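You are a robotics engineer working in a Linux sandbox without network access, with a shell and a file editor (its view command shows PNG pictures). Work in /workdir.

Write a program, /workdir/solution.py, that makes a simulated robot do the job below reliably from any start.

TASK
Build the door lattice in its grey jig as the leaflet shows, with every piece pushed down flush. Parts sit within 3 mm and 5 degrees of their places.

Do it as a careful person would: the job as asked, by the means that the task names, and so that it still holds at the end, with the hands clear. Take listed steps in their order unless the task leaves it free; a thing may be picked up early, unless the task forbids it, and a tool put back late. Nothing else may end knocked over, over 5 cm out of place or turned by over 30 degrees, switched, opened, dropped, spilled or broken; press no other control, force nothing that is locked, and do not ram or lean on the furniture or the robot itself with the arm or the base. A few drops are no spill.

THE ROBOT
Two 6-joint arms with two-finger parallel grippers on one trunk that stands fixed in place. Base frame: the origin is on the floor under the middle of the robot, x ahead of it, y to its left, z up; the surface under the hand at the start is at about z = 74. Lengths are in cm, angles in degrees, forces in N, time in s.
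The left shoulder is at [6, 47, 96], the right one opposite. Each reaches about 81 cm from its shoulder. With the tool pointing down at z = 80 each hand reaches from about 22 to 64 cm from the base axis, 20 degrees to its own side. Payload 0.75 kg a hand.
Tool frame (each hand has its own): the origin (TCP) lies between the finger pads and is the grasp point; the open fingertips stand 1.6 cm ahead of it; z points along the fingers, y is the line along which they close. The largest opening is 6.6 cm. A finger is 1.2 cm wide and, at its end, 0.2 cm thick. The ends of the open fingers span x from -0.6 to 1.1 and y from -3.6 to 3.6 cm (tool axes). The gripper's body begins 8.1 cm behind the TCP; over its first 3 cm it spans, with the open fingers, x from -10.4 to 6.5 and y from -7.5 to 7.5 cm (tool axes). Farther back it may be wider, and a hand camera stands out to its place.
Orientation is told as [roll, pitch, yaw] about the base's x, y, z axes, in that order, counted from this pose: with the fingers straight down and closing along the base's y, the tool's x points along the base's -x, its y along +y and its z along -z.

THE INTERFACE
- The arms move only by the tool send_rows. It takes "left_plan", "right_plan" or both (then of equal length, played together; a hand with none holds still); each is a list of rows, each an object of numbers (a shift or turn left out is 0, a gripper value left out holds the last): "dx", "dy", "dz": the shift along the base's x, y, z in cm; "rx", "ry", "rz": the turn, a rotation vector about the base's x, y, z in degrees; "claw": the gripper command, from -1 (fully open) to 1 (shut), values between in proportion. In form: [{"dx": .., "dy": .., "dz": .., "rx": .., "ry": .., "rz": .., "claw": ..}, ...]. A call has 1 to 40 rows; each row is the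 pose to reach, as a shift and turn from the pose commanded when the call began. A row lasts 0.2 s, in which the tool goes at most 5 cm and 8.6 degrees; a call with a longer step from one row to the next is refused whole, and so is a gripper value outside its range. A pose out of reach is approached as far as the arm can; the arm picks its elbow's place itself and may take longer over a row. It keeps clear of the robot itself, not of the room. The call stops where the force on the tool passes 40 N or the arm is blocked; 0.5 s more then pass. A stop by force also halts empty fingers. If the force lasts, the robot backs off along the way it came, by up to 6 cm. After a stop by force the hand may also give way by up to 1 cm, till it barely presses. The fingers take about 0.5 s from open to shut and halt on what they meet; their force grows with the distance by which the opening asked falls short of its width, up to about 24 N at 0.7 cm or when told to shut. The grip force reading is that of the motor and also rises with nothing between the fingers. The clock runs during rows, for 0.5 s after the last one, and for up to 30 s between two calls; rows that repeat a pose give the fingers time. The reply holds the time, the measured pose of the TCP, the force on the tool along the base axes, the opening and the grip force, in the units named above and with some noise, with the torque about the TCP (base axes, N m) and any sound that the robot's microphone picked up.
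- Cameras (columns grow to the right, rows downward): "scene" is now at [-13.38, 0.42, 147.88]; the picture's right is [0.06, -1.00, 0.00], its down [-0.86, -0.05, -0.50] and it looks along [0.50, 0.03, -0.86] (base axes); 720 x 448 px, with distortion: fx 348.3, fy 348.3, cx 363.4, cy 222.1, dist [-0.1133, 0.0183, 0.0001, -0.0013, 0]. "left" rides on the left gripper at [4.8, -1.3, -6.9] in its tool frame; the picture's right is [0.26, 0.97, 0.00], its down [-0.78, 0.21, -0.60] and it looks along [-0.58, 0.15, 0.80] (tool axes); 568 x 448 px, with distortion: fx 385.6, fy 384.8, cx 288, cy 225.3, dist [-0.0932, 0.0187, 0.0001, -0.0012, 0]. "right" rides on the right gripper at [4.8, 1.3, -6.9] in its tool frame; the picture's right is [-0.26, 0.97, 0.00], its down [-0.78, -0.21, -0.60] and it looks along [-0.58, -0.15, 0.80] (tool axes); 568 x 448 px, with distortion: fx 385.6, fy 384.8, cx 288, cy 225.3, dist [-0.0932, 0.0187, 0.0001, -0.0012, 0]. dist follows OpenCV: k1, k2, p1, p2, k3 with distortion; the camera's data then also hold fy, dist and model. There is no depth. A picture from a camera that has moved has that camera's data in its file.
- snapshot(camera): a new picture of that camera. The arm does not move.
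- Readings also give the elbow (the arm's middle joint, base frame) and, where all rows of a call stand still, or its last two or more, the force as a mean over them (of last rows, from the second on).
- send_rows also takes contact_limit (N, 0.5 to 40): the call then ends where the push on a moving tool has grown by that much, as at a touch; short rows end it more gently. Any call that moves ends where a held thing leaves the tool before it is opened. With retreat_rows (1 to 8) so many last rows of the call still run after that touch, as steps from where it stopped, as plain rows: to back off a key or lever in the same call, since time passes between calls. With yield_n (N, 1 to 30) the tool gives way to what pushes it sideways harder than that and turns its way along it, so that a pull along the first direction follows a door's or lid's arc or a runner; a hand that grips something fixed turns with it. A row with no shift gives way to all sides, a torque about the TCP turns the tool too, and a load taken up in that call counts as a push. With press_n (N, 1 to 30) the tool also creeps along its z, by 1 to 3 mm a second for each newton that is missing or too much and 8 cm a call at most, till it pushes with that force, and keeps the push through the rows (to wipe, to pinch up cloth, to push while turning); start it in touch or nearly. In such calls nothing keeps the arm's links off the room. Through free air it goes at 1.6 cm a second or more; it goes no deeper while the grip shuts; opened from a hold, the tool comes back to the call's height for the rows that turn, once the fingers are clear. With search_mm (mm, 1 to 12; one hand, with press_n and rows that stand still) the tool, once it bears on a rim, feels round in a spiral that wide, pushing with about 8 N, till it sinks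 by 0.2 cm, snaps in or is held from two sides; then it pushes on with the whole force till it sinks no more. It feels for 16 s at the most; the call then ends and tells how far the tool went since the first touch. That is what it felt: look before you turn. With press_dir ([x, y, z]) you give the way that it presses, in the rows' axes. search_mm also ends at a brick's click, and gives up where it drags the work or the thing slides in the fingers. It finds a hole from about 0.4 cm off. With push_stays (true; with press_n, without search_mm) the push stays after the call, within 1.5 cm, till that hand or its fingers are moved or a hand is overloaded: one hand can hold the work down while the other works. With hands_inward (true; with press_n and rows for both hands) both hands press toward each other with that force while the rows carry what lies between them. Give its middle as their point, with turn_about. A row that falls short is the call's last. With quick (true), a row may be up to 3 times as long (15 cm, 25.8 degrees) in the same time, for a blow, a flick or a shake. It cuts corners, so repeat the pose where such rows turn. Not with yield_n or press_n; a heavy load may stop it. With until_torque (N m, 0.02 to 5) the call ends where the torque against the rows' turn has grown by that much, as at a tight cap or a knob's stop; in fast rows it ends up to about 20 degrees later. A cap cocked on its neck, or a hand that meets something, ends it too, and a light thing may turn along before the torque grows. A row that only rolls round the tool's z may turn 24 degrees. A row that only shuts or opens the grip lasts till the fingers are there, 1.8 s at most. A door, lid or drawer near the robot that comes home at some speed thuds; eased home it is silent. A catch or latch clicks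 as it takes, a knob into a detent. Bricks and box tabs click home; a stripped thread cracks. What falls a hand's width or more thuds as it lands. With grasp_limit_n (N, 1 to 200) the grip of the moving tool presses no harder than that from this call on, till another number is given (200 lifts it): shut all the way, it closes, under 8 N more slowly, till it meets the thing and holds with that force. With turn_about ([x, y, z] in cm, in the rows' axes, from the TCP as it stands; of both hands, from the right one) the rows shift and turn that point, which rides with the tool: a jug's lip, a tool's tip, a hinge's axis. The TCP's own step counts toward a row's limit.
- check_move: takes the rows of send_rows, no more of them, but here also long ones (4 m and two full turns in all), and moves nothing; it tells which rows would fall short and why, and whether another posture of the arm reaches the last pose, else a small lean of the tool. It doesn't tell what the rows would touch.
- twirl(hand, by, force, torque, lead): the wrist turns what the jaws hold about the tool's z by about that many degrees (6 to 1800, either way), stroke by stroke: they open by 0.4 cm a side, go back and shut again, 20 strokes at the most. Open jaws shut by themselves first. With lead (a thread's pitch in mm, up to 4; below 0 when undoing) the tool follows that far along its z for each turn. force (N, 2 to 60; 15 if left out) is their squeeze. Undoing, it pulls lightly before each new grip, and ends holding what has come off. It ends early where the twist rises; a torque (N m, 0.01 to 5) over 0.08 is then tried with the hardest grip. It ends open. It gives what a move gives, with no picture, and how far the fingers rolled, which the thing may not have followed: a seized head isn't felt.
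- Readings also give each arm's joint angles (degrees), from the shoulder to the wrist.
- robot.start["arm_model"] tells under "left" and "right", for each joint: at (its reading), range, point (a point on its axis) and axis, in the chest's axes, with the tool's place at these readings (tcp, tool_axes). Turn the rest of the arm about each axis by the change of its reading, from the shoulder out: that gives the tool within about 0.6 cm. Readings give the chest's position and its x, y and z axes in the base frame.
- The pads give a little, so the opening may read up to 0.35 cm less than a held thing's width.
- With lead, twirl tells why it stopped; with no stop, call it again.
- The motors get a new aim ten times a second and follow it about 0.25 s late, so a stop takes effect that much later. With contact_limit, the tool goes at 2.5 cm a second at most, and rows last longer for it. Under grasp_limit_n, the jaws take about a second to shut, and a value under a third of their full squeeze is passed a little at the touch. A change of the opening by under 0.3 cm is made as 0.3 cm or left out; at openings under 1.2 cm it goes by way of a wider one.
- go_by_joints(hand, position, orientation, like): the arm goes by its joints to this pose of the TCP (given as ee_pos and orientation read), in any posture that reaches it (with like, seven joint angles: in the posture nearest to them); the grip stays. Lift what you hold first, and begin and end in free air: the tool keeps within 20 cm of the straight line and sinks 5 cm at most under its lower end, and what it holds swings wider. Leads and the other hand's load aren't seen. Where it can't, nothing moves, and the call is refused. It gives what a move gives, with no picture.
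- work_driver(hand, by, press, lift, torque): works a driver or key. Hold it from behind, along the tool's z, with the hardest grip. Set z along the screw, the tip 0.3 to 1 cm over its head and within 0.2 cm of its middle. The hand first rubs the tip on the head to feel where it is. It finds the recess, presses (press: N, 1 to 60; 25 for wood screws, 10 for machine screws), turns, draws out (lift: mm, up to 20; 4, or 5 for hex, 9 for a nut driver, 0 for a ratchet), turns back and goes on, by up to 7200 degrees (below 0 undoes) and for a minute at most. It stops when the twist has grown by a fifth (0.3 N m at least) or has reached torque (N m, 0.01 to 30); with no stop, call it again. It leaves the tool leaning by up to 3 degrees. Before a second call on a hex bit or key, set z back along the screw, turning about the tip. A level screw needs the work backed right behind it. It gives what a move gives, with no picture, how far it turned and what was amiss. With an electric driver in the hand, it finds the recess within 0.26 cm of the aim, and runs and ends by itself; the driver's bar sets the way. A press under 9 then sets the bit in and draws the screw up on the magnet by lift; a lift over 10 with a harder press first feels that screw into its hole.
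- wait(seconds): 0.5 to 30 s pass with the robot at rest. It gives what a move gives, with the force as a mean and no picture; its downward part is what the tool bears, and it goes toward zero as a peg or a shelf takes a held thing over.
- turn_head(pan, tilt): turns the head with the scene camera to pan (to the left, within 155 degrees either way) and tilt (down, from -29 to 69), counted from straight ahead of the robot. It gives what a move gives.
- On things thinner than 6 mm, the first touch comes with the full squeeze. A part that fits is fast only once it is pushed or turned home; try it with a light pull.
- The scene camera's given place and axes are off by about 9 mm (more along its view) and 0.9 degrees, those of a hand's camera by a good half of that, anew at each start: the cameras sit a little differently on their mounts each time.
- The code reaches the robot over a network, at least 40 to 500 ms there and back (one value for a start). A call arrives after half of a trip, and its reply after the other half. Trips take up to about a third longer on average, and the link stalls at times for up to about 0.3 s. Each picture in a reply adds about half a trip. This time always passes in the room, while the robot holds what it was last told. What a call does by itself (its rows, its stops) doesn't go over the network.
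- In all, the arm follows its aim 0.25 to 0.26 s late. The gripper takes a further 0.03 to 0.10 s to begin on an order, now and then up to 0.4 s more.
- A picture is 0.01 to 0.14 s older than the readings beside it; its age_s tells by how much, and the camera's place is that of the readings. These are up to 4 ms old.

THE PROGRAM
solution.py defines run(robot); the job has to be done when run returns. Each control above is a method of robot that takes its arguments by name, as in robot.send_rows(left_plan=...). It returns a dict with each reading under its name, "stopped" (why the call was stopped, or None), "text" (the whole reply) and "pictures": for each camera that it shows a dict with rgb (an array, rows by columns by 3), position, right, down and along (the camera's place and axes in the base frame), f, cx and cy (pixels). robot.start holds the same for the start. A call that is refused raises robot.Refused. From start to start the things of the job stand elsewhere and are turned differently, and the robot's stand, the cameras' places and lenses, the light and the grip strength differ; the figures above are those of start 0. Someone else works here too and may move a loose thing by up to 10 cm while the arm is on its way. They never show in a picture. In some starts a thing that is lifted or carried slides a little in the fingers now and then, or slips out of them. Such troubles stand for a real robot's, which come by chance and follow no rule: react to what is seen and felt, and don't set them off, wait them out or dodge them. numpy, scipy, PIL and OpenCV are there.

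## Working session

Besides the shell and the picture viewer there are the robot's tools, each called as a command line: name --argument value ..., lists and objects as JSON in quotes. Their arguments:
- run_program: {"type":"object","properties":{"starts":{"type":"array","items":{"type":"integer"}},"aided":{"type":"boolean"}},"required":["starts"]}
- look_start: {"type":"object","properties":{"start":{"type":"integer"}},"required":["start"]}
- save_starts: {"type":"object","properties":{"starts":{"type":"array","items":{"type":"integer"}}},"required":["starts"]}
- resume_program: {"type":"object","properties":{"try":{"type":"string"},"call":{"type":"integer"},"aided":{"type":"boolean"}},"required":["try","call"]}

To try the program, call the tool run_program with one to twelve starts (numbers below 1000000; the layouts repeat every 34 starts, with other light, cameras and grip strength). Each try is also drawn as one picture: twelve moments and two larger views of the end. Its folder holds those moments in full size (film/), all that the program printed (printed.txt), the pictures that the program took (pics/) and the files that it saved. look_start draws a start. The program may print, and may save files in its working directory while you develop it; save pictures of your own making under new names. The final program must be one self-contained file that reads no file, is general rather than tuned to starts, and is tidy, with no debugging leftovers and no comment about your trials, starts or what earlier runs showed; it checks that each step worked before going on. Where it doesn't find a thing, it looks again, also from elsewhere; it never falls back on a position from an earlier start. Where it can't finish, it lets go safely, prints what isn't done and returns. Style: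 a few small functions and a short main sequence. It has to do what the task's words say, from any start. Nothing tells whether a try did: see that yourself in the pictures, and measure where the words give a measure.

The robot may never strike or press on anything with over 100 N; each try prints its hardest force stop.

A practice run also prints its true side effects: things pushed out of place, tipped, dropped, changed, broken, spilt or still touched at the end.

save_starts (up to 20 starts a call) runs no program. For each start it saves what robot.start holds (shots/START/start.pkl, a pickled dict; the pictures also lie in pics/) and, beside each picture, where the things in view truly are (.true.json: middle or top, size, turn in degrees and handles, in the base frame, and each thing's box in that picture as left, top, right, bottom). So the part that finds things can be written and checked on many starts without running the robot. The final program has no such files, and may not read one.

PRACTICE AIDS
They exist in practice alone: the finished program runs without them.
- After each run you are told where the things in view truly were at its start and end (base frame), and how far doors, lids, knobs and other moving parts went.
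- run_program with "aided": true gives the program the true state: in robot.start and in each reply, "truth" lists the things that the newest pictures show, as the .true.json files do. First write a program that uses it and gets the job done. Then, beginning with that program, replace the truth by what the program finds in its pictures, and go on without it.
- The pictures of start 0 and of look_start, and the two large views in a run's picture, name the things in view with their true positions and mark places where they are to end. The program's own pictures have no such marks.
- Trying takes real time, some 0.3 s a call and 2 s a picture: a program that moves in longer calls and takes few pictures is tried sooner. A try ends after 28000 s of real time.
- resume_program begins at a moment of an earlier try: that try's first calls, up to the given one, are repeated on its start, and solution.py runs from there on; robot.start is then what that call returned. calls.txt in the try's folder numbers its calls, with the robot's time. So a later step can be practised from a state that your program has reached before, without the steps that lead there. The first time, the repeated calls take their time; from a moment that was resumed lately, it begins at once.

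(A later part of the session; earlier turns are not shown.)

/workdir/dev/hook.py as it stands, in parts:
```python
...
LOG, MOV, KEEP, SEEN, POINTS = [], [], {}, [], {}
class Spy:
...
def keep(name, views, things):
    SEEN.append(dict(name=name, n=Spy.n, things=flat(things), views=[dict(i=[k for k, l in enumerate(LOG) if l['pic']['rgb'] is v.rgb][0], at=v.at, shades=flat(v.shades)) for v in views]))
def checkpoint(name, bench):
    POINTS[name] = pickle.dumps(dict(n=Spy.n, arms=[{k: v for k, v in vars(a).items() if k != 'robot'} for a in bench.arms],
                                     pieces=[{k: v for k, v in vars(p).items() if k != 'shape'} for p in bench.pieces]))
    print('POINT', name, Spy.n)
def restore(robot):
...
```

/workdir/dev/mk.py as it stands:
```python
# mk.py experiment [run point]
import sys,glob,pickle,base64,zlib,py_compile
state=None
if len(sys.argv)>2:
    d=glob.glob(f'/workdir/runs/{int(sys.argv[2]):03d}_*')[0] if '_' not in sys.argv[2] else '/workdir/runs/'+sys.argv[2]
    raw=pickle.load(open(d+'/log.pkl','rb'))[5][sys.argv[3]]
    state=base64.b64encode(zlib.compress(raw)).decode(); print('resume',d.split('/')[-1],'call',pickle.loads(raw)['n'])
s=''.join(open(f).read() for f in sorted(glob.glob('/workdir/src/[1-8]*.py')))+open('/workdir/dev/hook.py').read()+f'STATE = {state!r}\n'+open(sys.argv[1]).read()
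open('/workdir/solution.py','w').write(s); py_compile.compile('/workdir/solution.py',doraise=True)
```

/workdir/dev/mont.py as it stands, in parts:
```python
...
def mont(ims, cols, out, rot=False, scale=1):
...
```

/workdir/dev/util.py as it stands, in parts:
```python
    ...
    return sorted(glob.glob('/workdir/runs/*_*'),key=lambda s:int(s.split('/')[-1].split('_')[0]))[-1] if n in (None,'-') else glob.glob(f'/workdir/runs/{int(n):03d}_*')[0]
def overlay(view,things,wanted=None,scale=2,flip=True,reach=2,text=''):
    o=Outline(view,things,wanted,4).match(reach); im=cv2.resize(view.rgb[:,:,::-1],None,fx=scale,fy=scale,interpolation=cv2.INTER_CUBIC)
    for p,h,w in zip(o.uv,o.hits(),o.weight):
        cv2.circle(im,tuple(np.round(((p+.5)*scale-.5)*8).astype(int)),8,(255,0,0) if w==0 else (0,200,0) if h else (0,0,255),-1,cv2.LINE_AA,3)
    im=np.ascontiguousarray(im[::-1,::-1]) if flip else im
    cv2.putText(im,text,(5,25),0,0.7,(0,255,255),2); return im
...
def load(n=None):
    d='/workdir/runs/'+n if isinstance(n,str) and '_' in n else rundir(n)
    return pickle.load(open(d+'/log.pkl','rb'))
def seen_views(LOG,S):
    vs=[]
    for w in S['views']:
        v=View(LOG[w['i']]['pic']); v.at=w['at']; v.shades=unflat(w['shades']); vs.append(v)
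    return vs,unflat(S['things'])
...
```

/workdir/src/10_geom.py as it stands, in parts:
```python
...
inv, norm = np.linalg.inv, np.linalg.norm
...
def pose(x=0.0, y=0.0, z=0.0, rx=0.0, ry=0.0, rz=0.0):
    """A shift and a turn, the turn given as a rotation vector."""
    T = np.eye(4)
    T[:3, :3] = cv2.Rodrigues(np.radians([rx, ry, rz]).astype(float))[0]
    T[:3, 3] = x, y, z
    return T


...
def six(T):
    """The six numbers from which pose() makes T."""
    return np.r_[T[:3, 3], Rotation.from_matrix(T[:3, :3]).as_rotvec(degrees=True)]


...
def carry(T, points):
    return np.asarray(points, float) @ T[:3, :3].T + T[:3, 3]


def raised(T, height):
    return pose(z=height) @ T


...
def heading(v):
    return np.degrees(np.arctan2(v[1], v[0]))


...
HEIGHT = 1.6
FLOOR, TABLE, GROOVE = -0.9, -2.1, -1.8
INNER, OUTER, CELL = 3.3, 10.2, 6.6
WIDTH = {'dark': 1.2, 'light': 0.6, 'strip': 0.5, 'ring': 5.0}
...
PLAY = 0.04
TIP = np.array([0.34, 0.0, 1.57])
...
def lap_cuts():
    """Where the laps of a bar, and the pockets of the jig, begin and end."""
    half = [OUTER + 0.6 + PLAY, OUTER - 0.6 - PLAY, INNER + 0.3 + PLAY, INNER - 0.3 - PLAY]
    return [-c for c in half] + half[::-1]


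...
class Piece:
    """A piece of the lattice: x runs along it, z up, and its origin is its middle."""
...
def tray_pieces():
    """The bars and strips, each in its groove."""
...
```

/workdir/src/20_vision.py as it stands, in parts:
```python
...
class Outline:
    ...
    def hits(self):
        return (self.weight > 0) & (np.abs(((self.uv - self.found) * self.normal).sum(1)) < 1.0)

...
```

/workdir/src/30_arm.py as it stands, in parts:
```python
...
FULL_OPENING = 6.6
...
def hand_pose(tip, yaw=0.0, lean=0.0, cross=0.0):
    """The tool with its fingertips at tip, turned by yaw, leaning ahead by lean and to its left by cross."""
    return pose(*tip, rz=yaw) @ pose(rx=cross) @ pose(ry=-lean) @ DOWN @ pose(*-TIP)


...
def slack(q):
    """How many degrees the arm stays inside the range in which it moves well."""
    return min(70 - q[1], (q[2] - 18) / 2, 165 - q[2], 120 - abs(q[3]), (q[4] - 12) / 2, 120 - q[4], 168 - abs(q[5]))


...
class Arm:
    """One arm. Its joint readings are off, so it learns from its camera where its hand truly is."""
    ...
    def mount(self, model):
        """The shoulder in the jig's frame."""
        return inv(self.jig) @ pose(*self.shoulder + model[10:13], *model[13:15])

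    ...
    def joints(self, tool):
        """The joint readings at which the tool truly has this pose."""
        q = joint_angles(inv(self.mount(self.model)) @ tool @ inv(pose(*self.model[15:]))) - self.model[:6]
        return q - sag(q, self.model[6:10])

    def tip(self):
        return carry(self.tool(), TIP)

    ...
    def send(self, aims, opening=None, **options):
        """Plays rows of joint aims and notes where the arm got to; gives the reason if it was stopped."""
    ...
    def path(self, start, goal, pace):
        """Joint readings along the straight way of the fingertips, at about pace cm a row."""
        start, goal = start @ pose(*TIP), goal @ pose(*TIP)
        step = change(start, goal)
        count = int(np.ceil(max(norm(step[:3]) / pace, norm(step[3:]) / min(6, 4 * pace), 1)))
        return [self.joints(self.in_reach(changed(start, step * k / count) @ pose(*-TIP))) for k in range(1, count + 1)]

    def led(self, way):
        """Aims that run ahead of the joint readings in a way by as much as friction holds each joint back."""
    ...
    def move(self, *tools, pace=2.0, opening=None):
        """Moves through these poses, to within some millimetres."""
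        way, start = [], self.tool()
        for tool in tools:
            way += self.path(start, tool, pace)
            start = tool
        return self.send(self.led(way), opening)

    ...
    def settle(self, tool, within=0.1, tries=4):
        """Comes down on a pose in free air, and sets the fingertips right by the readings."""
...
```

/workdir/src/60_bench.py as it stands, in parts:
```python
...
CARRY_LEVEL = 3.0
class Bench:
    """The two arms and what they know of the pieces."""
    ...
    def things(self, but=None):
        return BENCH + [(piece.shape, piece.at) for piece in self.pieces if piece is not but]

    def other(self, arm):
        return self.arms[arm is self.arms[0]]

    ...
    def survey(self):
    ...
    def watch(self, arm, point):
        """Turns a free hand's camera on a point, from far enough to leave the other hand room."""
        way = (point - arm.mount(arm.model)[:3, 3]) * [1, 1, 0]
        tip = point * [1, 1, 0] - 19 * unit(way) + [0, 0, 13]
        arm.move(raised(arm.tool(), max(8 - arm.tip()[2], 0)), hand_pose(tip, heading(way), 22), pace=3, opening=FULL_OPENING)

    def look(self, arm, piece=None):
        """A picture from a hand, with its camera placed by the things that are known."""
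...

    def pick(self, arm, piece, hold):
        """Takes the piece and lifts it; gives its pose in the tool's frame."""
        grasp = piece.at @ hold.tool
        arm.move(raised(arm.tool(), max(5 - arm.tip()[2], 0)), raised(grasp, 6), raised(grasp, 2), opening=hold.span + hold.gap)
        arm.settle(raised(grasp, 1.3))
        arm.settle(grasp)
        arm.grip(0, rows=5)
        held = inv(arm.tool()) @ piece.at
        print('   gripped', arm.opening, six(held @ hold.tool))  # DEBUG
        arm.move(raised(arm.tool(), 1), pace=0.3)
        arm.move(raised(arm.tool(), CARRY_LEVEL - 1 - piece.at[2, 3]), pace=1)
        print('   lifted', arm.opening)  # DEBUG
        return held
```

View /workdir/tmp/s.png

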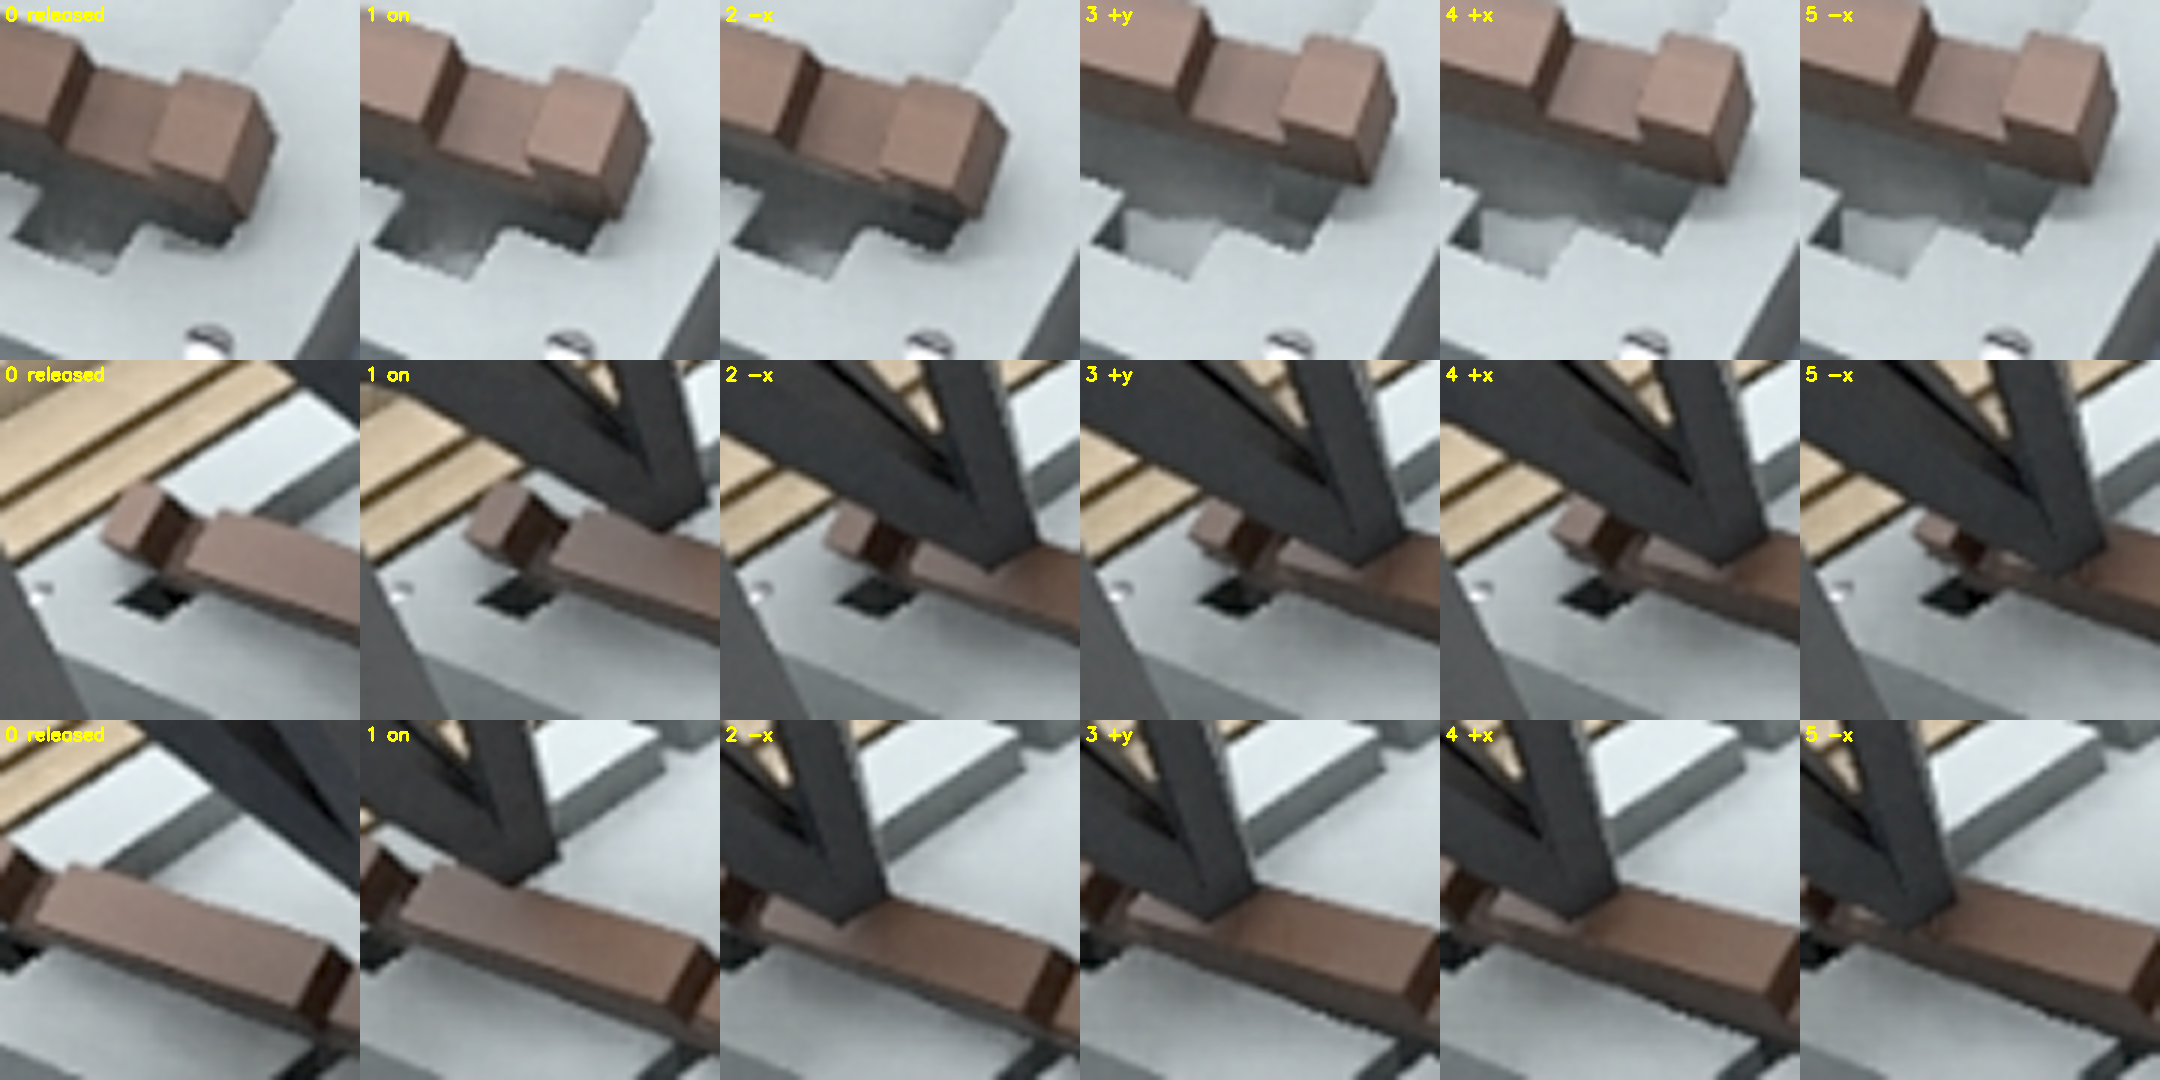

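```bash
cd /workdir && cat > src/50_holds.py <<'EOF'


# ------------------------------------------------------------------------------------ ways to hold

class Hold:
    """A way to hold a piece: the tool's pose in the piece's frame, and the width between the pads."""

    def __init__(self, spot, yaw, lean, span, gap, depth, cost):
        sine = np.sin(np.radians(lean))
        self.tool = hand_pose((*spot, HEIGHT / 2 - depth + 0.48 * sine), yaw, lean)
        self.spot, self.span, self.gap, self.cost = spot[0], span, gap, cost + (lean / 25) ** 2
        self.lengthwise = yaw % 180 == 90 and span != WIDTH['ring']
        self.note = (np.round(spot, 1), yaw, lean, round(span, 2))  # DEBUG


def holds(piece):
    """Across the piece; or, with a finger in an upturned lap, along it, so that the hand may lean across."""
    for lean in (0, 10, 20, 25, 30, 34, 38, 41, 44):
        ahead = 0.45 * np.cos(np.radians(lean)) * min(lean / 20, 1)
        if piece.kind == 'ring':
            for yaw in (0, 90, 180, 270):
                for x in (0, -0.8, -1.4):
                    yield Hold(carry(pose(rz=yaw), (x, 0, 0))[:2], yaw, lean, piece.width, 1.4, 1.05, abs(x))
            continue
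        strip = piece.kind == 'strip'
        for x in (1.3, 2.0, 2.7) if strip else (0, 1.5, 5.2, 6.7, 8.0):
            for side in (1, -1):
                for yaw in (0, 180):
                    yield Hold((side * x, 0), yaw, lean, piece.width, 1.2, 1.05, x / (3 if strip else 6))
        if piece.laps_up:
            start, end = (piece.width / 2 + PLAY if strip else lap_cuts()[-1]), piece.length / 2
            for side in (1, -1):
                for way in (1, -1):
                    yield Hold((side * (start + end) / 2, way * ahead), 90 * way, lean, end - start,
                               0.2 if strip else 0.7, 0.7, 10)


def room(arm, tool):
    """How far inside its range the arm is at a pose, or less than nothing if its camera would touch down."""
    x, y, z = carry(tool, (6.5, 0, -5.7))
    ground = 0.7 if max(abs(x), abs(y)) < 15.5 else -0.2 if x > -15.5 else TABLE + HEIGHT
    return slack(arm.joints(tool)) if z > ground + 0.25 else -1


def best_hold(arm, piece, source, target, rise=0.0):
    """The cheapest hold with which an arm reaches a piece at both poses, as (cost, arm, hold, target)."""
    best = (np.inf, arm, None, None)
    for hold in sorted(holds(piece), key=lambda hold: hold.cost):
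        if hold.cost >= best[0]:
            break
        first = room(arm, source @ hold.tool)
        for turn in range(0, 360, 90 if piece.kind == 'ring' else 180) if first > 0 else ():
            goal = target @ pose(rz=turn)
            ends = source @ hold.tool, raised(goal, rise) @ hold.tool
            least = min(first, room(arm, ends[1]))
            cost = hold.cost + 4 / (max(least, 0) + 1) + sum(abs(arm.joints(tool)[5]) for tool in ends) / 150
            if least > 0 and cost < best[0]:
                best = (cost, arm, hold, goal)
    return best


def cheapest(options):
    return min(options, key=lambda option: option[0])


def next_leg(arms, piece):
    """Who carries the piece next, how, and where to: to its place, or to the mat for another hold."""
    options = [best_hold(arm, piece, piece.at, piece.place, 0.7) for arm in arms]
    for x, y, yaw in STOPOVERS if cheapest(options)[0] > 6 else ():
        stop = pose(x, y, TABLE + HEIGHT / 2, rz=yaw)
        if piece.kind == 'strip' or yaw == 90:
            cost, *leg = cheapest(best_hold(arm, piece, piece.at, stop) for arm in arms)
            onward = cheapest(best_hold(arm, piece, stop, piece.place, 0.7) for arm in arms)[0]
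            options.append((cost + onward + 3, *leg))
    return cheapest(options)


STOPOVERS = [(-19, 0, 90), (-20, 0, 0), (-20, 0, 45), (-20, 0, 135)]
EOF
python3 - <<'EOF'
s=open('/workdir/src/10_geom.py').read()
s+='''

def leaflet():
    """The places of the pieces, in the order of the leaflet's steps, as (kind, laps up, pose)."""
    z = FLOOR + HEIGHT / 2
    lines = [('dark', OUTER), ('light', INNER), ('light', -INNER), ('dark', -OUTER)]
    corners = [(x, y) for x in (CELL, -CELL) for y in (CELL, -CELL)]
    return ([(kind, True, pose(x, 0, z, rz=90)) for kind, x in lines] +
            [(kind, False, pose(0, y, z)) for kind, y in lines] +
            [('strip', True, pose(x, y, z, rz=heading((x, y)))) for x, y in corners] +
            [('strip', False, pose(x, y, z, rz=heading((x, y)) + 90)) for x, y in corners] +
            [('ring', True, pose(x, y, z, rz=45)) for x, y in ((CELL, 0), (0, CELL), (0, -CELL), (-CELL, 0))])
'''
open('/workdir/src/10_geom.py','w').write(s)
EOF
cat > dev/p2.py <<'EOF'
exec(open('/workdir/dev/util.py').read())
S=pickle.loads(load(13)[5]['cal']); arms=[]
for d in S['arms']:
    a=Arm.__new__(Arm); vars(a).update(d); arms.append(a)
print(six(arms[0].jig), [a.mount(a.model)[:3,3] for a in arms])
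P=tray_pieces()+[Piece('ring','ring',True,pose(x,y,-1.3,rz=r)) for x,y,r in ((17.3,-34.4,10),(3.8,-34.8,30),(-6.2,-36.9,50),(-20,-29,70))]
for kind,up,place in leaflet():
    p=[p for p in P if p.kind==kind and p.laps_up==up][0]; P.remove(p); p.place=place
    line=f'{p.name} {kind} {place[:2,3]}'; t=time.time()
    for k in range(3):
        c,arm,hold,goal=next_leg(arms,p)
        if hold is None: line+=' NONE'; break
        line+=f' | {c:.1f} {arm.side} {hold.note} room {room(arm,p.at@hold.tool):.1f} {room(arm,raised(goal,.7)@hold.tool):.1f} yaw {heading(goal[:2,0]):.0f}'; p.at=goal
        if norm(goal[:3,3]-place[:3,3])<.1: break
    print(line,round(time.time()-t,1))
EOF
python3 dev/p2.py
```

```text
[57.81 -4.91 76.1   0.    0.   -0.15] [array([-50.05,  49.99,  19.52]), array([-50.25, -44.23,  19.81])]
bar 1 dark [10.2  0. ] | 17.9 left (array([0, 0]), 0, 10, 1.2) room 12.3 13.8 yaw -90 | 13.9 right (array([11.3,  0.4]), 90, 34, 0.96) room 10.1 3.1 yaw -90 1.5
bar 2 light [3.3 0. ] | 9.2 left (array([0, 0]), 0, 10, 0.6) room 16.9 13.8 yaw -90 | 5.3 right (array([8., 0.]), 180, 34, 0.6) room 8.4 3.3 yaw -90 1.1
bar 3 light [-3.3  0. ] | 3.2 left (array([-8.,  0.]), 0, 20, 0.6) room 8.8 7.2 yaw -90 0.2
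bar 4 dark [-10.2   0. ] | 1.8 left (array([0, 0]), 0, 20, 1.2) room 11.0 6.4 yaw -90 0.1
bar 5 dark [ 0.  10.2] | 1.7 left (array([0, 0]), 0, 20, 1.2) room 9.4 6.5 yaw 0 0.1
bar 6 light [0.  3.3] | 3.2 left (array([-6.7,  0. ]), 0, 20, 0.6) room 4.4 4.3 yaw 0 0.2
bar 7 light [ 0.  -3.3] | 5.9 left (array([0, 0]), 0, 10, 0.6) room 14.8 13.8 yaw -90 | 2.1 right (array([1.5, 0. ]), 180, 20, 0.6) room 12.2 7.3 yaw 180 0.7
bar 8 dark [  0.  -10.2] | 4.8 left (array([0, 0]), 0, 10, 1.2) room 14.2 13.8 yaw -90 | 1.1 right (array([0, 0]), 180, 10, 1.2) room 18.8 9.9 yaw 180 0.6
strip 1 strip [6.6 6.6] | 7.0 right (array([-2.7,  0. ]), 0, 44, 0.5) room 9.3 0.9 yaw 45 1.5
strip 2 strip [ 6.6 -6.6] | 12.7 right (array([-2.2,  0.4]), 90, 30, 3.89) room 14.5 8.2 yaw -45 1.5
strip 3 strip [-6.6  6.6] | 5.2 right (array([-1.3,  0. ]), 0, 0, 0.5) room 18.5 19.9 yaw 90 | 1.1 left (array([1.3, 0. ]), 180, 10, 0.5) room 15.6 13.1 yaw 135 1.4
strip 4 strip [-6.6 -6.6] | 0.9 right (array([-1.3,  0. ]), 0, 0, 0.5) room 17.5 13.6 yaw 45 0.1
strip 5 strip [6.6 6.6] | 7.9 right (array([-1.3,  0. ]), 0, 10, 0.5) room 12.3 18.3 yaw 90 | 3.5 left (array([2.7, 0. ]), 180, 30, 0.5) room 9.5 6.0 yaw 135 1.3
strip 6 strip [ 6.6 -6.6] | 2.3 right (array([-1.3,  0. ]), 0, 25, 0.5) room 10.4 7.1 yaw 45 0.1
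strip 7 strip [-6.6  6.6] | 1.9 right (array([-1.3,  0. ]), 0, 20, 0.5) room 12.3 6.4 yaw 45 0.1
strip 8 strip [-6.6 -6.6] | 1.5 right (array([-1.3,  0. ]), 0, 0, 0.5) room 14.1 10.9 yaw -45 0.1
ring ring [6.6 0. ] | 3.8 right (array([0., 0.]), 0, 41, 5.0) room 2.9 3.9 yaw 45 0.1
ring ring [0.  6.6] | 3.9 right (array([0., 0.]), 270, 38, 5.0) room 17.2 4.0 yaw 135 0.2
ring ring [ 0.  -6.6] | 1.3 right (array([0., 0.]), 0, 10, 5.0) room 12.1 4.1 yaw 45 0.1
ring ring [-6.6  0. ] | 1.2 right (array([0., 0.]), 0, 10, 5.0) room 6.1 7.0 yaw 45 0.1
```

```bash
cd /workdir && cat > src/50_holds.py <<'EOF'


# ------------------------------------------------------------------------------------ ways to hold

STOPOVERS = [(-19, 0, 90), (-20, 0, 0), (-20, 0, 45), (-20, 0, 135)]


class Hold:
    """A way to hold a piece, on its +x half: the tool's pose in the piece's frame, and the width between the pads."""

    def __init__(self, spot, yaw, lean, span, gap, depth, cost):
        sine = np.sin(np.radians(lean))
        self.tool = hand_pose((*spot, HEIGHT / 2 - depth + 0.48 * sine), yaw, lean)
        self.span, self.gap, self.cost = span, gap, cost + (lean / 25) ** 2
        self.lengthwise = yaw % 180 == 90
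        self.note = (*np.round(spot, 1).tolist(), yaw, lean, round(span, 2))  # DEBUG


def holds(piece):
    """Across the piece; or, with a finger in an upturned lap, along it, so that the hand may lean across."""
    strip = piece.kind == 'strip'
    for lean in (0, 10, 20, 25, 30, 34, 38, 41, 44):
        ahead = 0.45 * np.cos(np.radians(lean)) * min(lean / 20, 1)
        for way in (1, -1):
            if piece.kind == 'ring':
                for back in (0, 0.7, 1.3):
                    yield Hold((0, -way * back), 90 * way, lean, piece.width, 1.4, 1.05, back)
                continue
            for x in (1.3, 2.0, 2.7) if strip else (0, 1.5, 5.2, 6.7, 8.0):
                yield Hold((x, 0), 90 - 90 * way, lean, piece.width, 1.2, 1.05, x / (3 if strip else 6))
            if piece.laps_up:
                start, end = (piece.width / 2 + PLAY if strip else lap_cuts()[-1]), piece.length / 2
                yield Hold(((start + end) / 2, way * ahead), 90 * way, lean, end - start, 0.2 if strip else 0.7, 0.7, 10)


def askew(piece, along, near, far):
    """A pose close to a place: shifted along it, with the held end and the far end each (aside, up)."""
    aside, up = np.add(near, far) / 2
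    yaw, pitch = np.degrees(np.subtract(near, far) / piece.length)
    return pose(along, aside, up, 0, -pitch, yaw)


def room(arm, tool):
    """How far inside its range the arm is at a pose, or less than nothing if its camera would touch down."""
    x, y, z = carry(tool, (6.5, 0, -5.7))
    ground = 0.7 if max(abs(x), abs(y)) < 15.5 else -0.2 if x > -15.5 else TABLE + HEIGHT
    return slack(arm.joints(tool)) if z > ground + 0.25 else -1


class Leg:
    """One trip of a piece in one hand."""

    def __init__(self, cost=np.inf, arm=None, hold=None, source=None, goal=None, last=False):
        self.cost, self.arm, self.hold, self.source, self.goal, self.last = cost, arm, hold, source, goal, last


def best_leg(arms, piece, source, goal, last):
    """The cheapest arm and hold that reach a piece at both poses."""
    turns = [pose(rz=turn) for turn in range(0, 360, 90 if piece.kind == 'ring' else 180)]
    ends = [np.eye(4)] if not last else [pose(z=0.7)]
    if last and piece.length < 10:
        ends.append(askew(piece, 0, (0, 1.0), (0, 1.9)))
    best = Leg()
    for hold in sorted(holds(piece), key=lambda hold: hold.cost):
        for arm in arms if hold.cost < best.cost else ():
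            def strain(at, offsets):
                least = min(room(arm, at @ offset @ hold.tool) for offset in offsets)
                return 4 / (least + 1) + abs(arm.joints(at @ hold.tool)[5]) / 150 if least > 0 else np.inf

            first, start = min(((strain(source @ turn, [np.eye(4)]), k) for k, turn in enumerate(turns)))
            for turn in turns if first < np.inf else ():
                cost = hold.cost + first + strain(goal @ turn, ends)
                if cost < best.cost:
                    best = Leg(cost, arm, hold, source @ turns[start], goal @ turn, last)
    return best


def next_leg(arms, piece):
    """Who carries the piece next, how, and where to: to its place, or to the mat for another hold."""
    legs = [best_leg(arms, piece, piece.at, piece.place, True)]
    for x, y, yaw in STOPOVERS[:4 if piece.kind == 'strip' else 1] if legs[0].cost > 7 else ():
        stop = pose(x, y, TABLE + HEIGHT / 2, rz=yaw)
        legs.append(best_leg(arms, piece, piece.at, stop, False))
        legs[-1].cost += 3 + best_leg(arms, piece, stop, piece.place, True).cost
    return min(legs, key=lambda leg: leg.cost)
EOF
python3 - <<'EOF'
s=open('/workdir/dev/p2.py').read()
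i=s.index("        c,arm,hold,goal"); j=s.index("        if norm(goal")
s=s[:i]+'''        g=next_leg(arms,p); arm,hold,goal=g.arm,g.hold,g.goal
        if hold is None: line+=' NONE'; break
        line+=f' | {g.cost:.1f} {arm.side} {hold.note} room {room(arm,g.source@hold.tool):.1f} {room(arm,raised(goal,.7)@hold.tool):.1f} yaw {heading(goal[:2,0]):.0f}'; p.at=goal
'''+s[j:]
open('/workdir/dev/p2.py','w').write(s)
s=open('/workdir/src/60_bench.py').read()
s=s[:s.index("    def pick(")].rstrip()+"\n"
open('/workdir/src/60_bench.py','w').write(s)
EOF
python3 dev/p2.py | tail -14
cat > src/70_moves.py <<'EOF'


# ------------------------------------------------------------------------------------ handling a piece

class Grip:
    """A piece in a hand, on its way to the goal of a leg."""

    def __init__(self, piece, leg):
        self.piece, self.arm, self.hold, self.goal = piece, leg.arm, leg.hold, leg.goal
        self.held = inv(self.hold.tool)
        self.wanted = None

    def take(self, source):
        """Closes the fingers on the piece and lifts it."""
        arm, hold = self.arm, self.hold
        grasp = source @ hold.tool
        arm.move(raised(grasp, 2), opening=hold.span + hold.gap)
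        arm.settle(raised(grasp, 1.2), 0.08 if hold.gap < 1 else 0.2)
        arm.move(grasp, pace=0.2)
        print('      at grasp', six(inv(source) @ arm.tool() @ self.held))  # DEBUG
        arm.grip(0, rows=5, grasp_limit_n=200)
        self.held = pose(*six(inv(arm.tool()) @ source @ hold.tool) * [1, 0, 1, 0, 1, 0]) @ self.held
        print('      gripped', arm.opening, six(inv(arm.tool()) @ source @ hold.tool))  # DEBUG
        arm.move(raised(arm.tool(), 1), pace=0.3)
        arm.move(raised(arm.tool(), CARRY_LEVEL - 1 - source[2, 3]), pace=1)

    def tool(self, along, near, far=None):
        return self.goal @ askew(self.piece, along, near, far or near) @ inv(self.held)

    def offset(self):
        return six(inv(self.goal) @ self.arm.tool() @ self.held)

    def hover(self, *place):
        self.wanted = self.tool(*place)
        self.arm.settle(self.wanted, 0.15)

    def go(self, *places, pace=0.15):
        """Steers the piece through places near its goal, whether it follows or is held up."""
        way = []
        for place in places:
            way += self.arm.path(self.wanted, self.tool(*place), pace)
            self.wanted = self.tool(*place)
        self.arm.send(self.arm.led(way))
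        print('      go', places[-1], self.offset())  # DEBUG
        return self.offset()[2]

    def loosen(self):
        self.arm.grip(self.hold.span + 0.22)

    def shake_down(self, along):
        """Pushes the loose bar from side to side between the fingers, so that it drops where it fits."""
        up = 0.3 - carry(self.tool(0, (0, 0)), TIP)[2] + 0.48 * abs(self.hold.tool[2, 0])
        self.go((along, (0, up)), *[(along, (side, up), (side * lever, up)) for side, lever in
                                   ((0.4, 1), (-0.4, 1), (0.35, 1.5), (-0.35, 0.5), (0, 0))], pace=0.18)
        return up

    def let_go(self):
        self.arm.grip(self.hold.span + min(self.hold.gap, 0.5))
        self.arm.move(raised(self.arm.tool(), 2), pace=0.4)


def set_down(grip):
    grip.hover(0, (0, 0.4))
    grip.go((0, (0, -0.15)), pace=0.1)


def seat_lower_bar(grip):
    """One end drops in first; the bar is pushed home against it, always to the left, and the other end follows."""
    left = np.sign(grip.goal[1, 0])
    grip.hover(-0.25 * left, (0, 1.2))
    grip.loosen()
    up = grip.shake_down(-0.25 * left)
    grip.arm.grip(0, rows=5, grasp_limit_n=5)
    grip.go((0.4 * left, (0, up)), (0.1 * left, (0, up)))
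    grip.loosen()
    grip.shake_down(0.1 * left)


def seat_far_bar(grip):
    """Held by one end, the bar feels for the far pocket first, then for the near one."""
    grip.hover(0.3, (0, 1.5), (0, 1.3))
    grip.go(*[(0.3, (0, 1.4), (aside, up)) for aside, up in ((0, 0.5), (0.7, 0.4), (-0.7, 0.2), (0.4, 0), (0, 0))], pace=0.05)
    grip.go((-0.35, (0, 1.3), (0, 0)))
    for _ in range(4):
        if grip.go(*[(-0.3, (aside, 0.3), (0, 0)) for aside in (0, 0.6, -0.6, 0)]) < 0.25:
            break


def seat_upper_bar(grip):
    """The laps feel for the lower bars; then the bar is let loose to find its pockets."""
    grip.hover(0, (0, 1.9))
    for _ in range(3):
        if grip.go((0, (0, 1.1)), (0.55, (0, 0.9)), (-0.55, (0, 0.7)), (0.3, (0, 0.6)), (0, (0, 0.6))) < 1.0:
            break
    grip.loosen()
    grip.shake_down(0)


def seat_in_cell(grip):
    """The low end is pushed into a corner of the cell, which centres it; then the other end is lowered."""
    grip.hover(-0.35, (0, 1.9), (0, 2.75))
    grip.go((-0.35, (0, 1.05), (0, 1.9)))
    grip.go((0.3, (0, 1.05), (0, 1.9)))
    grip.go((0.3, (0, 1.05), (0, 1.05)), pace=0.06)
    for _ in range(3):
        if grip.go((0.1, (0, 0.6))) < 1.0:
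            break
        grip.go((0.3, (0, 0.8), (0.4, 0.8)), (0.3, (0, 0.8), (-0.4, 0.8)), (-0.3, (0, 0.8)), (0, (0.4, 0.8)), (0, (-0.4, 0.8)))


def seating(piece, hold):
    if piece.length < 10:
        return seat_in_cell
    return seat_upper_bar if not piece.laps_up else seat_far_bar if hold.lengthwise else seat_lower_bar
EOF
cat > dev/e6.py <<'EOF'
def see(b, tag, p, arms):
    vs = [b.look(a, p) for a in arms]
    keep(tag, vs, b.things(p) + [(p.shape, p.at)])
def trip(b, p):
    g = next_leg(b.arms, p); arm, other = g.arm, b.other(g.arm)
    print(p.name, arm.side, g.hold.note, g.last)
    b.watch(other, np.array([0., 4 * arm.sign, 0]) if g.last else np.array([-14., 0, 0]))
    grip = Grip(p, g)
    arm.move(raised(arm.tool(), max(5 - arm.tip()[2], 0)), raised(g.source @ g.hold.tool, 6), opening=FULL_OPENING)
    see(b, p.name + ' before', p, [arm])
    grip.take(g.source)
    arm.move(raised(g.goal, CARRY_LEVEL - g.goal[2, 3]) @ inv(grip.held))
    p.at = arm.tool() @ grip.held
    see(b, p.name + ' held', p, [arm])
    checkpoint(p.name + (' held' if g.last else ' stop'), b, grip)
    finish(b, p, grip, g.last)
    return g.last
def finish(b, p, grip, last):
    arm = grip.arm
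    (seating(p, grip.hold) if last else set_down)(grip)
    grip.let_go()
    p.at = grip.goal
    arm.move(raised(arm.tool(), 6), opening=FULL_OPENING)
    see(b, p.name + ' after', p, [arm, b.other(arm)])
def main(robot):
    b = restore(robot)
    if b is None:
        b = Bench(robot); b.survey(); checkpoint('cal', b)
    for k, (kind, up, place) in list(enumerate(leaflet()))[FIRST:LAST]:
        p = [p for p in b.pieces if p.kind == kind and p.laps_up == up and getattr(p, 'place', None) is None][0]
        p.place = place
        while not trip(b, p): pass
        checkpoint(f'done{k + 1}', b)
FIRST, LAST = 0, 4
EOF
python3 - <<'EOF'
s=open('/workdir/dev/hook.py').read()
s=s.replace("def checkpoint(name, bench):\n    POINTS[name] = pickle.dumps(dict(n=Spy.n,","def checkpoint(name, bench, grip=None):\n    POINTS[name] = pickle.dumps(dict(n=Spy.n, grip=grip and dict(piece=bench.pieces.index(grip.piece), arm=bench.arms.index(grip.arm), hold=vars(grip.hold), goal=grip.goal, held=grip.held),")
s=s.replace("    return b\ndef run","""    if S.get('grip'):
        d = S['grip']; h = Hold.__new__(Hold); vars(h).update(d['hold'])
        b.grip = Grip(b.pieces[d['piece']], Leg(0, b.arms[d['arm']], h, None, d['goal'])); b.grip.held = d['held']
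    return b
def run""")
open('/workdir/dev/hook.py','w').write(s)
EOF
python3 dev/mk.py dev/e6.py 13 cal
```

```text
bar 7 light [ 0.  -3.3] | 6.4 left (0, 0, 0, 10, 0.6) room 14.8 13.8 yaw -90 | 2.3 right (5.2, 0.0, 180, 10, 0.6) room 15.7 8.2 yaw 180 0.4
bar 8 dark [  0.  -10.2] | 5.3 left (0, 0, 0, 10, 1.2) room 14.2 13.8 yaw -90 | 1.3 right (0, 0, 0, 10, 1.2) room 18.8 9.9 yaw 0 0.2
strip 1 strip [6.6 6.6] | 7.4 right (2.7, 0.0, 180, 44, 0.5) room 9.3 0.9 yaw -135 1.0
strip 2 strip [ 6.6 -6.6] | 12.9 right (2.2, -0.4, -90, 30, 3.89) room 14.5 8.2 yaw 135 1.0
strip 3 strip [-6.6  6.6] | 5.6 right (1.3, 0.0, 180, 0, 0.5) room 18.5 19.9 yaw -90 | 1.4 left (1.3, 0.0, 180, 10, 0.5) room 15.6 13.1 yaw 135 0.6
strip 4 strip [-6.6 -6.6] | 1.1 right (1.3, 0.0, 180, 0, 0.5) room 17.5 13.6 yaw -135 0.0
strip 5 strip [6.6 6.6] | 8.5 right (1.3, 0.0, 180, 10, 0.5) room 12.3 18.3 yaw -90 | 3.9 left (2.7, 0.0, 180, 30, 0.5) room 9.5 6.0 yaw 135 0.9
strip 6 strip [ 6.6 -6.6] | 2.7 right (1.3, 0.0, 180, 25, 0.5) room 10.4 7.1 yaw -135 0.1
strip 7 strip [-6.6  6.6] | 2.2 right (1.3, 0.0, 180, 20, 0.5) room 12.3 6.4 yaw -135 0.1
strip 8 strip [-6.6 -6.6] | 1.8 right (1.3, 0.0, 180, 0, 0.5) room 14.1 10.9 yaw 135 0.1
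ring ring [6.6 0. ] | 4.6 right (0.0, 0.7, -90, 38, 5.0) room 4.9 4.1 yaw 135 0.1
ring ring [0.  6.6] | 4.1 right (0, 0, 90, 38, 5.0) room 17.2 4.0 yaw -45 0.2
ring ring [ 0.  -6.6] | 1.6 right (0, 0, -90, 10, 5.0) room 12.1 4.1 yaw 135 0.1
ring ring [-6.6  0. ] | 1.7 right (0, 0, 90, 10, 5.0) room 6.1 7.0 yaw -45 0.1
resume 013_start0 call 44
```

resume_program --try "013_start0" --call 44

```text
start 0: the program ran to its end; ended at 398 s after 155 calls; force stops 0; side effects: none; picture: runs/018_start0/film.png
truly, at the start (base frame, cm): 
truly, at the end (base frame, cm): 
 -0.01  0.02 -0.23  0.03 -0.08]
      gripped 0.53 [ 0.08  0.08 -0.05 -0.02  0.33  0.06]
    look right 0.75 [ 0.01  0.03  0.   -0.05 -0.17 -0.09]
POINT bar 2 held 129
      settle [-0.13 -0.05 -0.09]
      settle [ 0.06 -0.02  0.09]
      go (np.float64(0.25), (0, np.float64(0.6423082491974956)), (0, np.float64(0.6423082491974956))) [ 0.3  -0.05  0.63 -0.05  0.16 -0.37]
      go (np.float64(-0.1), (0, np.float64(0.6423082491974956))) [ 0.19  0.05  0.56 -0.43 -0.31 -0.26]
      go (np.float64(-0.1), (0, np.float64(0.6423082491974956)), (0, np.float64(0.6423082491974956))) [-0.1  -0.11  0.61 -0.23  0.08  0.  ]
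    look right 0.85 [-0.04  0.01  0.04 -0.3  -0.14  0.03]
    look left 0.91 [ 0.    0.03  0.   -0.    0.01  0.05]
POINT done2 144
bar 3 left (8.0, 0.0, 180, 20, 0.6) True
    look left 0.85 [-0.01  0.02 -0.01  0.13  0.07  0.2 ]
      settle [ 0.03 -0.11  0.08]
      at grasp [-0.04  0.04  0.03 -0.15  0.1  -0.19]
      gripped 0.53 [ 0.03 -0.   -0.02  0.01  0.1  -0.14]
    look left 0.7 [ 0.01 -0.03  0.04 -0.01  0.06 -0.07]
POINT bar 3 held 157
      settle [-0.07  0.09 -0.41]
      settle [-0.05 -0.02  0.11]
      go (np.float64(-0.25), (0, np.float64(0.6592647850694527)), (0, np.float64(0.6592647850694527))) [-0.23 -0.06  0.63  0.06 -0.04 -0.15]
      go (np.float64(0.1), (0, np.float64(0.6592647850694527))) [ 0.13  0.08  0.74  0.05  0.07 -0.22]
      go (np.float64(0.1), (0, np.float64(0.6592647850694527)), (0, np.float64(0.6592647850694527))) [ 0.05  0.01  0.54  0.06 -0.14 -0.03]
    look left 0.81 [-0.01 -0.02  0.03 -0.18  0.19  0.04]
    look right 0.91 [ 0.01  0.01 -0.02 -0.07 -0.07  0.02]
POINT done3 172
bar 4 left (0, 0, 180, 20, 1.2) True
    look left 0.86 [-0.03  0.03 -0.    0.14  0.1   0.09]
      settle [-0.17  0.07 -0.07]
      at grasp [ 0.17  0.09 -0.   -0.09 -0.29 -0.14]
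      gripped 1.12 [-0.11  0.07  0.02  0.13 -0.19 -0.16]
    look left 0.73 [-0.02 -0.03  0.09 -0.09 -0.02 -0.22]
POINT bar 4 held 185
      settle [ 0.07 -0.01  0.01]
      go (np.float64(-0.25), (0, np.float64(0.663942414037337)), (0, np.float64(0.663942414037337))) [-0.26 -0.01  0.66 -0.14  0.04 -0.19]
      go (np.float64(0.1), (0, np.float64(0.663942414037337))) [ 0.04  0.06  0.69 -0.14  0.04 -0.06]
      go (np.float64(0.1), (0, np.float64(0.663942414037337)), (0, np.float64(0.663942414037337))) [ 0.02 -0.07  0.73  0.14  0.14 -0.19]
    look left 0.74 [-0.04 -0.03  0.05 -0.21  0.15  0.05]
    look right 0.8 [ 0.04 -0.01 -0.01 -0.06 -0.09  0.  ]
POINT done4 199
```

```bash
cd /workdir && cat > dev/seen.py <<'EOF'
# seen.py run pattern [scale] [cols] [raw]: overlays of kept views whose name matches
exec(open('/workdir/dev/util.py').read())
import re
LOG,MOV,KEEP,start,SEEN,POINTS=load(sys.argv[1])
ims=[]
for k,S in enumerate(SEEN):
    vs,th=seen_views(LOG,S)
    for i,v in enumerate(vs):
        if re.search(sys.argv[2],f"#{k} {S['name']} v{i}"):
            ims.append(overlay(v,th,[len(th)-1],scale=float(sys.argv[3]) if len(sys.argv)>3 else 1,text=f"{k} {S['name']} {S['n']}",dots=len(sys.argv)<6))
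mont(ims,min(len(ims),int(sys.argv[4]) if len(sys.argv)>4 else 4),'/workdir/tmp/s.png'); print(len(SEEN),len(ims))
EOF
python3 - <<'EOF'
s=open('/workdir/dev/util.py').read()
s=s.replace("reach=2,text=''):","reach=2,text='',dots=True):").replace("for p,h,w in zip(o.uv,o.hits(),o.weight):","for p,h,w in zip(o.uv if dots else [],o.hits(),o.weight):")
open('/workdir/dev/util.py','w').write(s)
s=open('/workdir/src/70_moves.py').read()
s=s.replace("print('      go', places[-1], self.offset())","print('      go', np.hstack(places[-1]), self.offset())")
open('/workdir/src/70_moves.py','w').write(s)
EOF
head -50 runs/018_start0/printed.txt | cut -c1-150; python3 dev/seen.py 18 'after' 0.85
```

```text
bar 1 left (0, 0, 180, 10, 1.2) False
    look left 0.77 [ 0.01 -0.01  0.02 -0.08 -0.02  0.1 ]
      settle [-0.04  0.02  0.06]
      at grasp [-0.1   0.07  0.15  0.23  0.24 -0.03]
      gripped 1.12 [ 0.08  0.04  0.05 -0.01  0.04  0.11]
    look left 1.0 [-0.02 -0.   -0.01 -0.02 -0.   -0.12]
POINT bar 1 stop 57
      settle [-0.06 -0.01  0.04]
      go (0, (0, -0.15)) [-0.03 -0.   -0.01 -0.11  0.08 -0.14]
    look left 0.92 [-0.01  0.    0.   -0.08  0.02  0.  ]
    look right 0.88 [-0.04  0.04 -0.04 -0.01 -0.06 -0.01]
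bar 1 right (11.3, 0.4, 90, 34, 0.96) True
    look right 0.88 [-0.08 -0.   -0.03  0.3   0.04 -0.21]
      settle [ 0.05 -0.06  0.07]
      settle [-0.02 -0.01 -0.04]
      at grasp [ 0.09  0.06 -0.01  0.34 -0.22  0.02]
      gripped 0.87 [ 0.09  0.07 -0.02 -0.14  0.34 -0.1 ]
    look right 0.81 [ 0.    0.01  0.01  0.05  0.03 -0.01]
POINT bar 1 held 80
      settle [-0.15 -0.11 -0.3 ]
      settle [0.17 0.03 0.31]
      settle [ 0.02 -0.09 -0.12]
      go (0.3, (0, 1.4), (0, 0)) [ 0.47 -0.02  0.42 -0.38 -3.47 -0.16]
      go (-0.35, (0, 1.3), (0, 0)) [-0.08  0.06  0.46 -0.02 -3.54 -0.16]
      go (-0.3, (0, 0.3), (0, 0)) [-0.05  0.08  0.1  -0.19 -0.83 -0.59]
    look right 0.4 [ 0.01 -0.    0.    0.    0.01  0.01]
    look left 0.93 [ 0.02  0.06  0.03 -0.01  0.05  0.04]
POINT done1 94
bar 2 left (0, 0, 180, 10, 0.6) False
    look left 0.8 [-0.02 -0.    0.01 -0.11 -0.07  0.05]
      settle [-0.02  0.04  0.1 ]
      at grasp [-0.09  0.09  0.18  0.17  0.26 -0.27]
      gripped 0.53 [ 0.13  0.08  0.14 -0.21  0.26 -0.24]
    look left 1.0 [-0.   -0.   -0.03  0.03 -0.01 -0.07]
POINT bar 2 stop 107
      settle [-0.12  0.03 -0.08]
      go (0, (0, -0.15)) [-0.01  0.12  0.    0.19  0.05 -0.09]
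    look left 0.93 [-0.03  0.01 -0.01 -0.05  0.05 -0.02]
    look right 0.87 [-0.02  0.02 -0.03 -0.01 -0.05 -0.04]
bar 2 right (8.0, 0.0, 180, 34, 0.6) True
    look right 0.99 [-0.03 -0.03 -0.07  0.08 -0.25  0.09]
      settle [-0.07  0.05 -0.04]
      at grasp [-0.07 -0.01  0.02 -0.23  0.03 -0.08]
      gripped 0.53 [ 0.08  0.08 -0.05 -0.02  0.33  0.06]
    look right 0.75 [ 0.01  0.03  0.   -0.05 -0.17 -0.09]
POINT bar 2 held 129
      settle [-0.13 -0.05 -0.09]
      settle [ 0.06 -0.02  0.09]
      go (np.float64(0.25), (0, np.float64(0.6423082491974956)), (0, np.float64(0.6423082491974956))) [ 0.3  -0.05  0.63 -0.05  0.16 -0.37]
      go (np.float64(-0.1), (0, np.float64(0.6423082491974956))) [ 0.19  0.05  0.56 -0.43 -0.31 -0.26]
18 12
```

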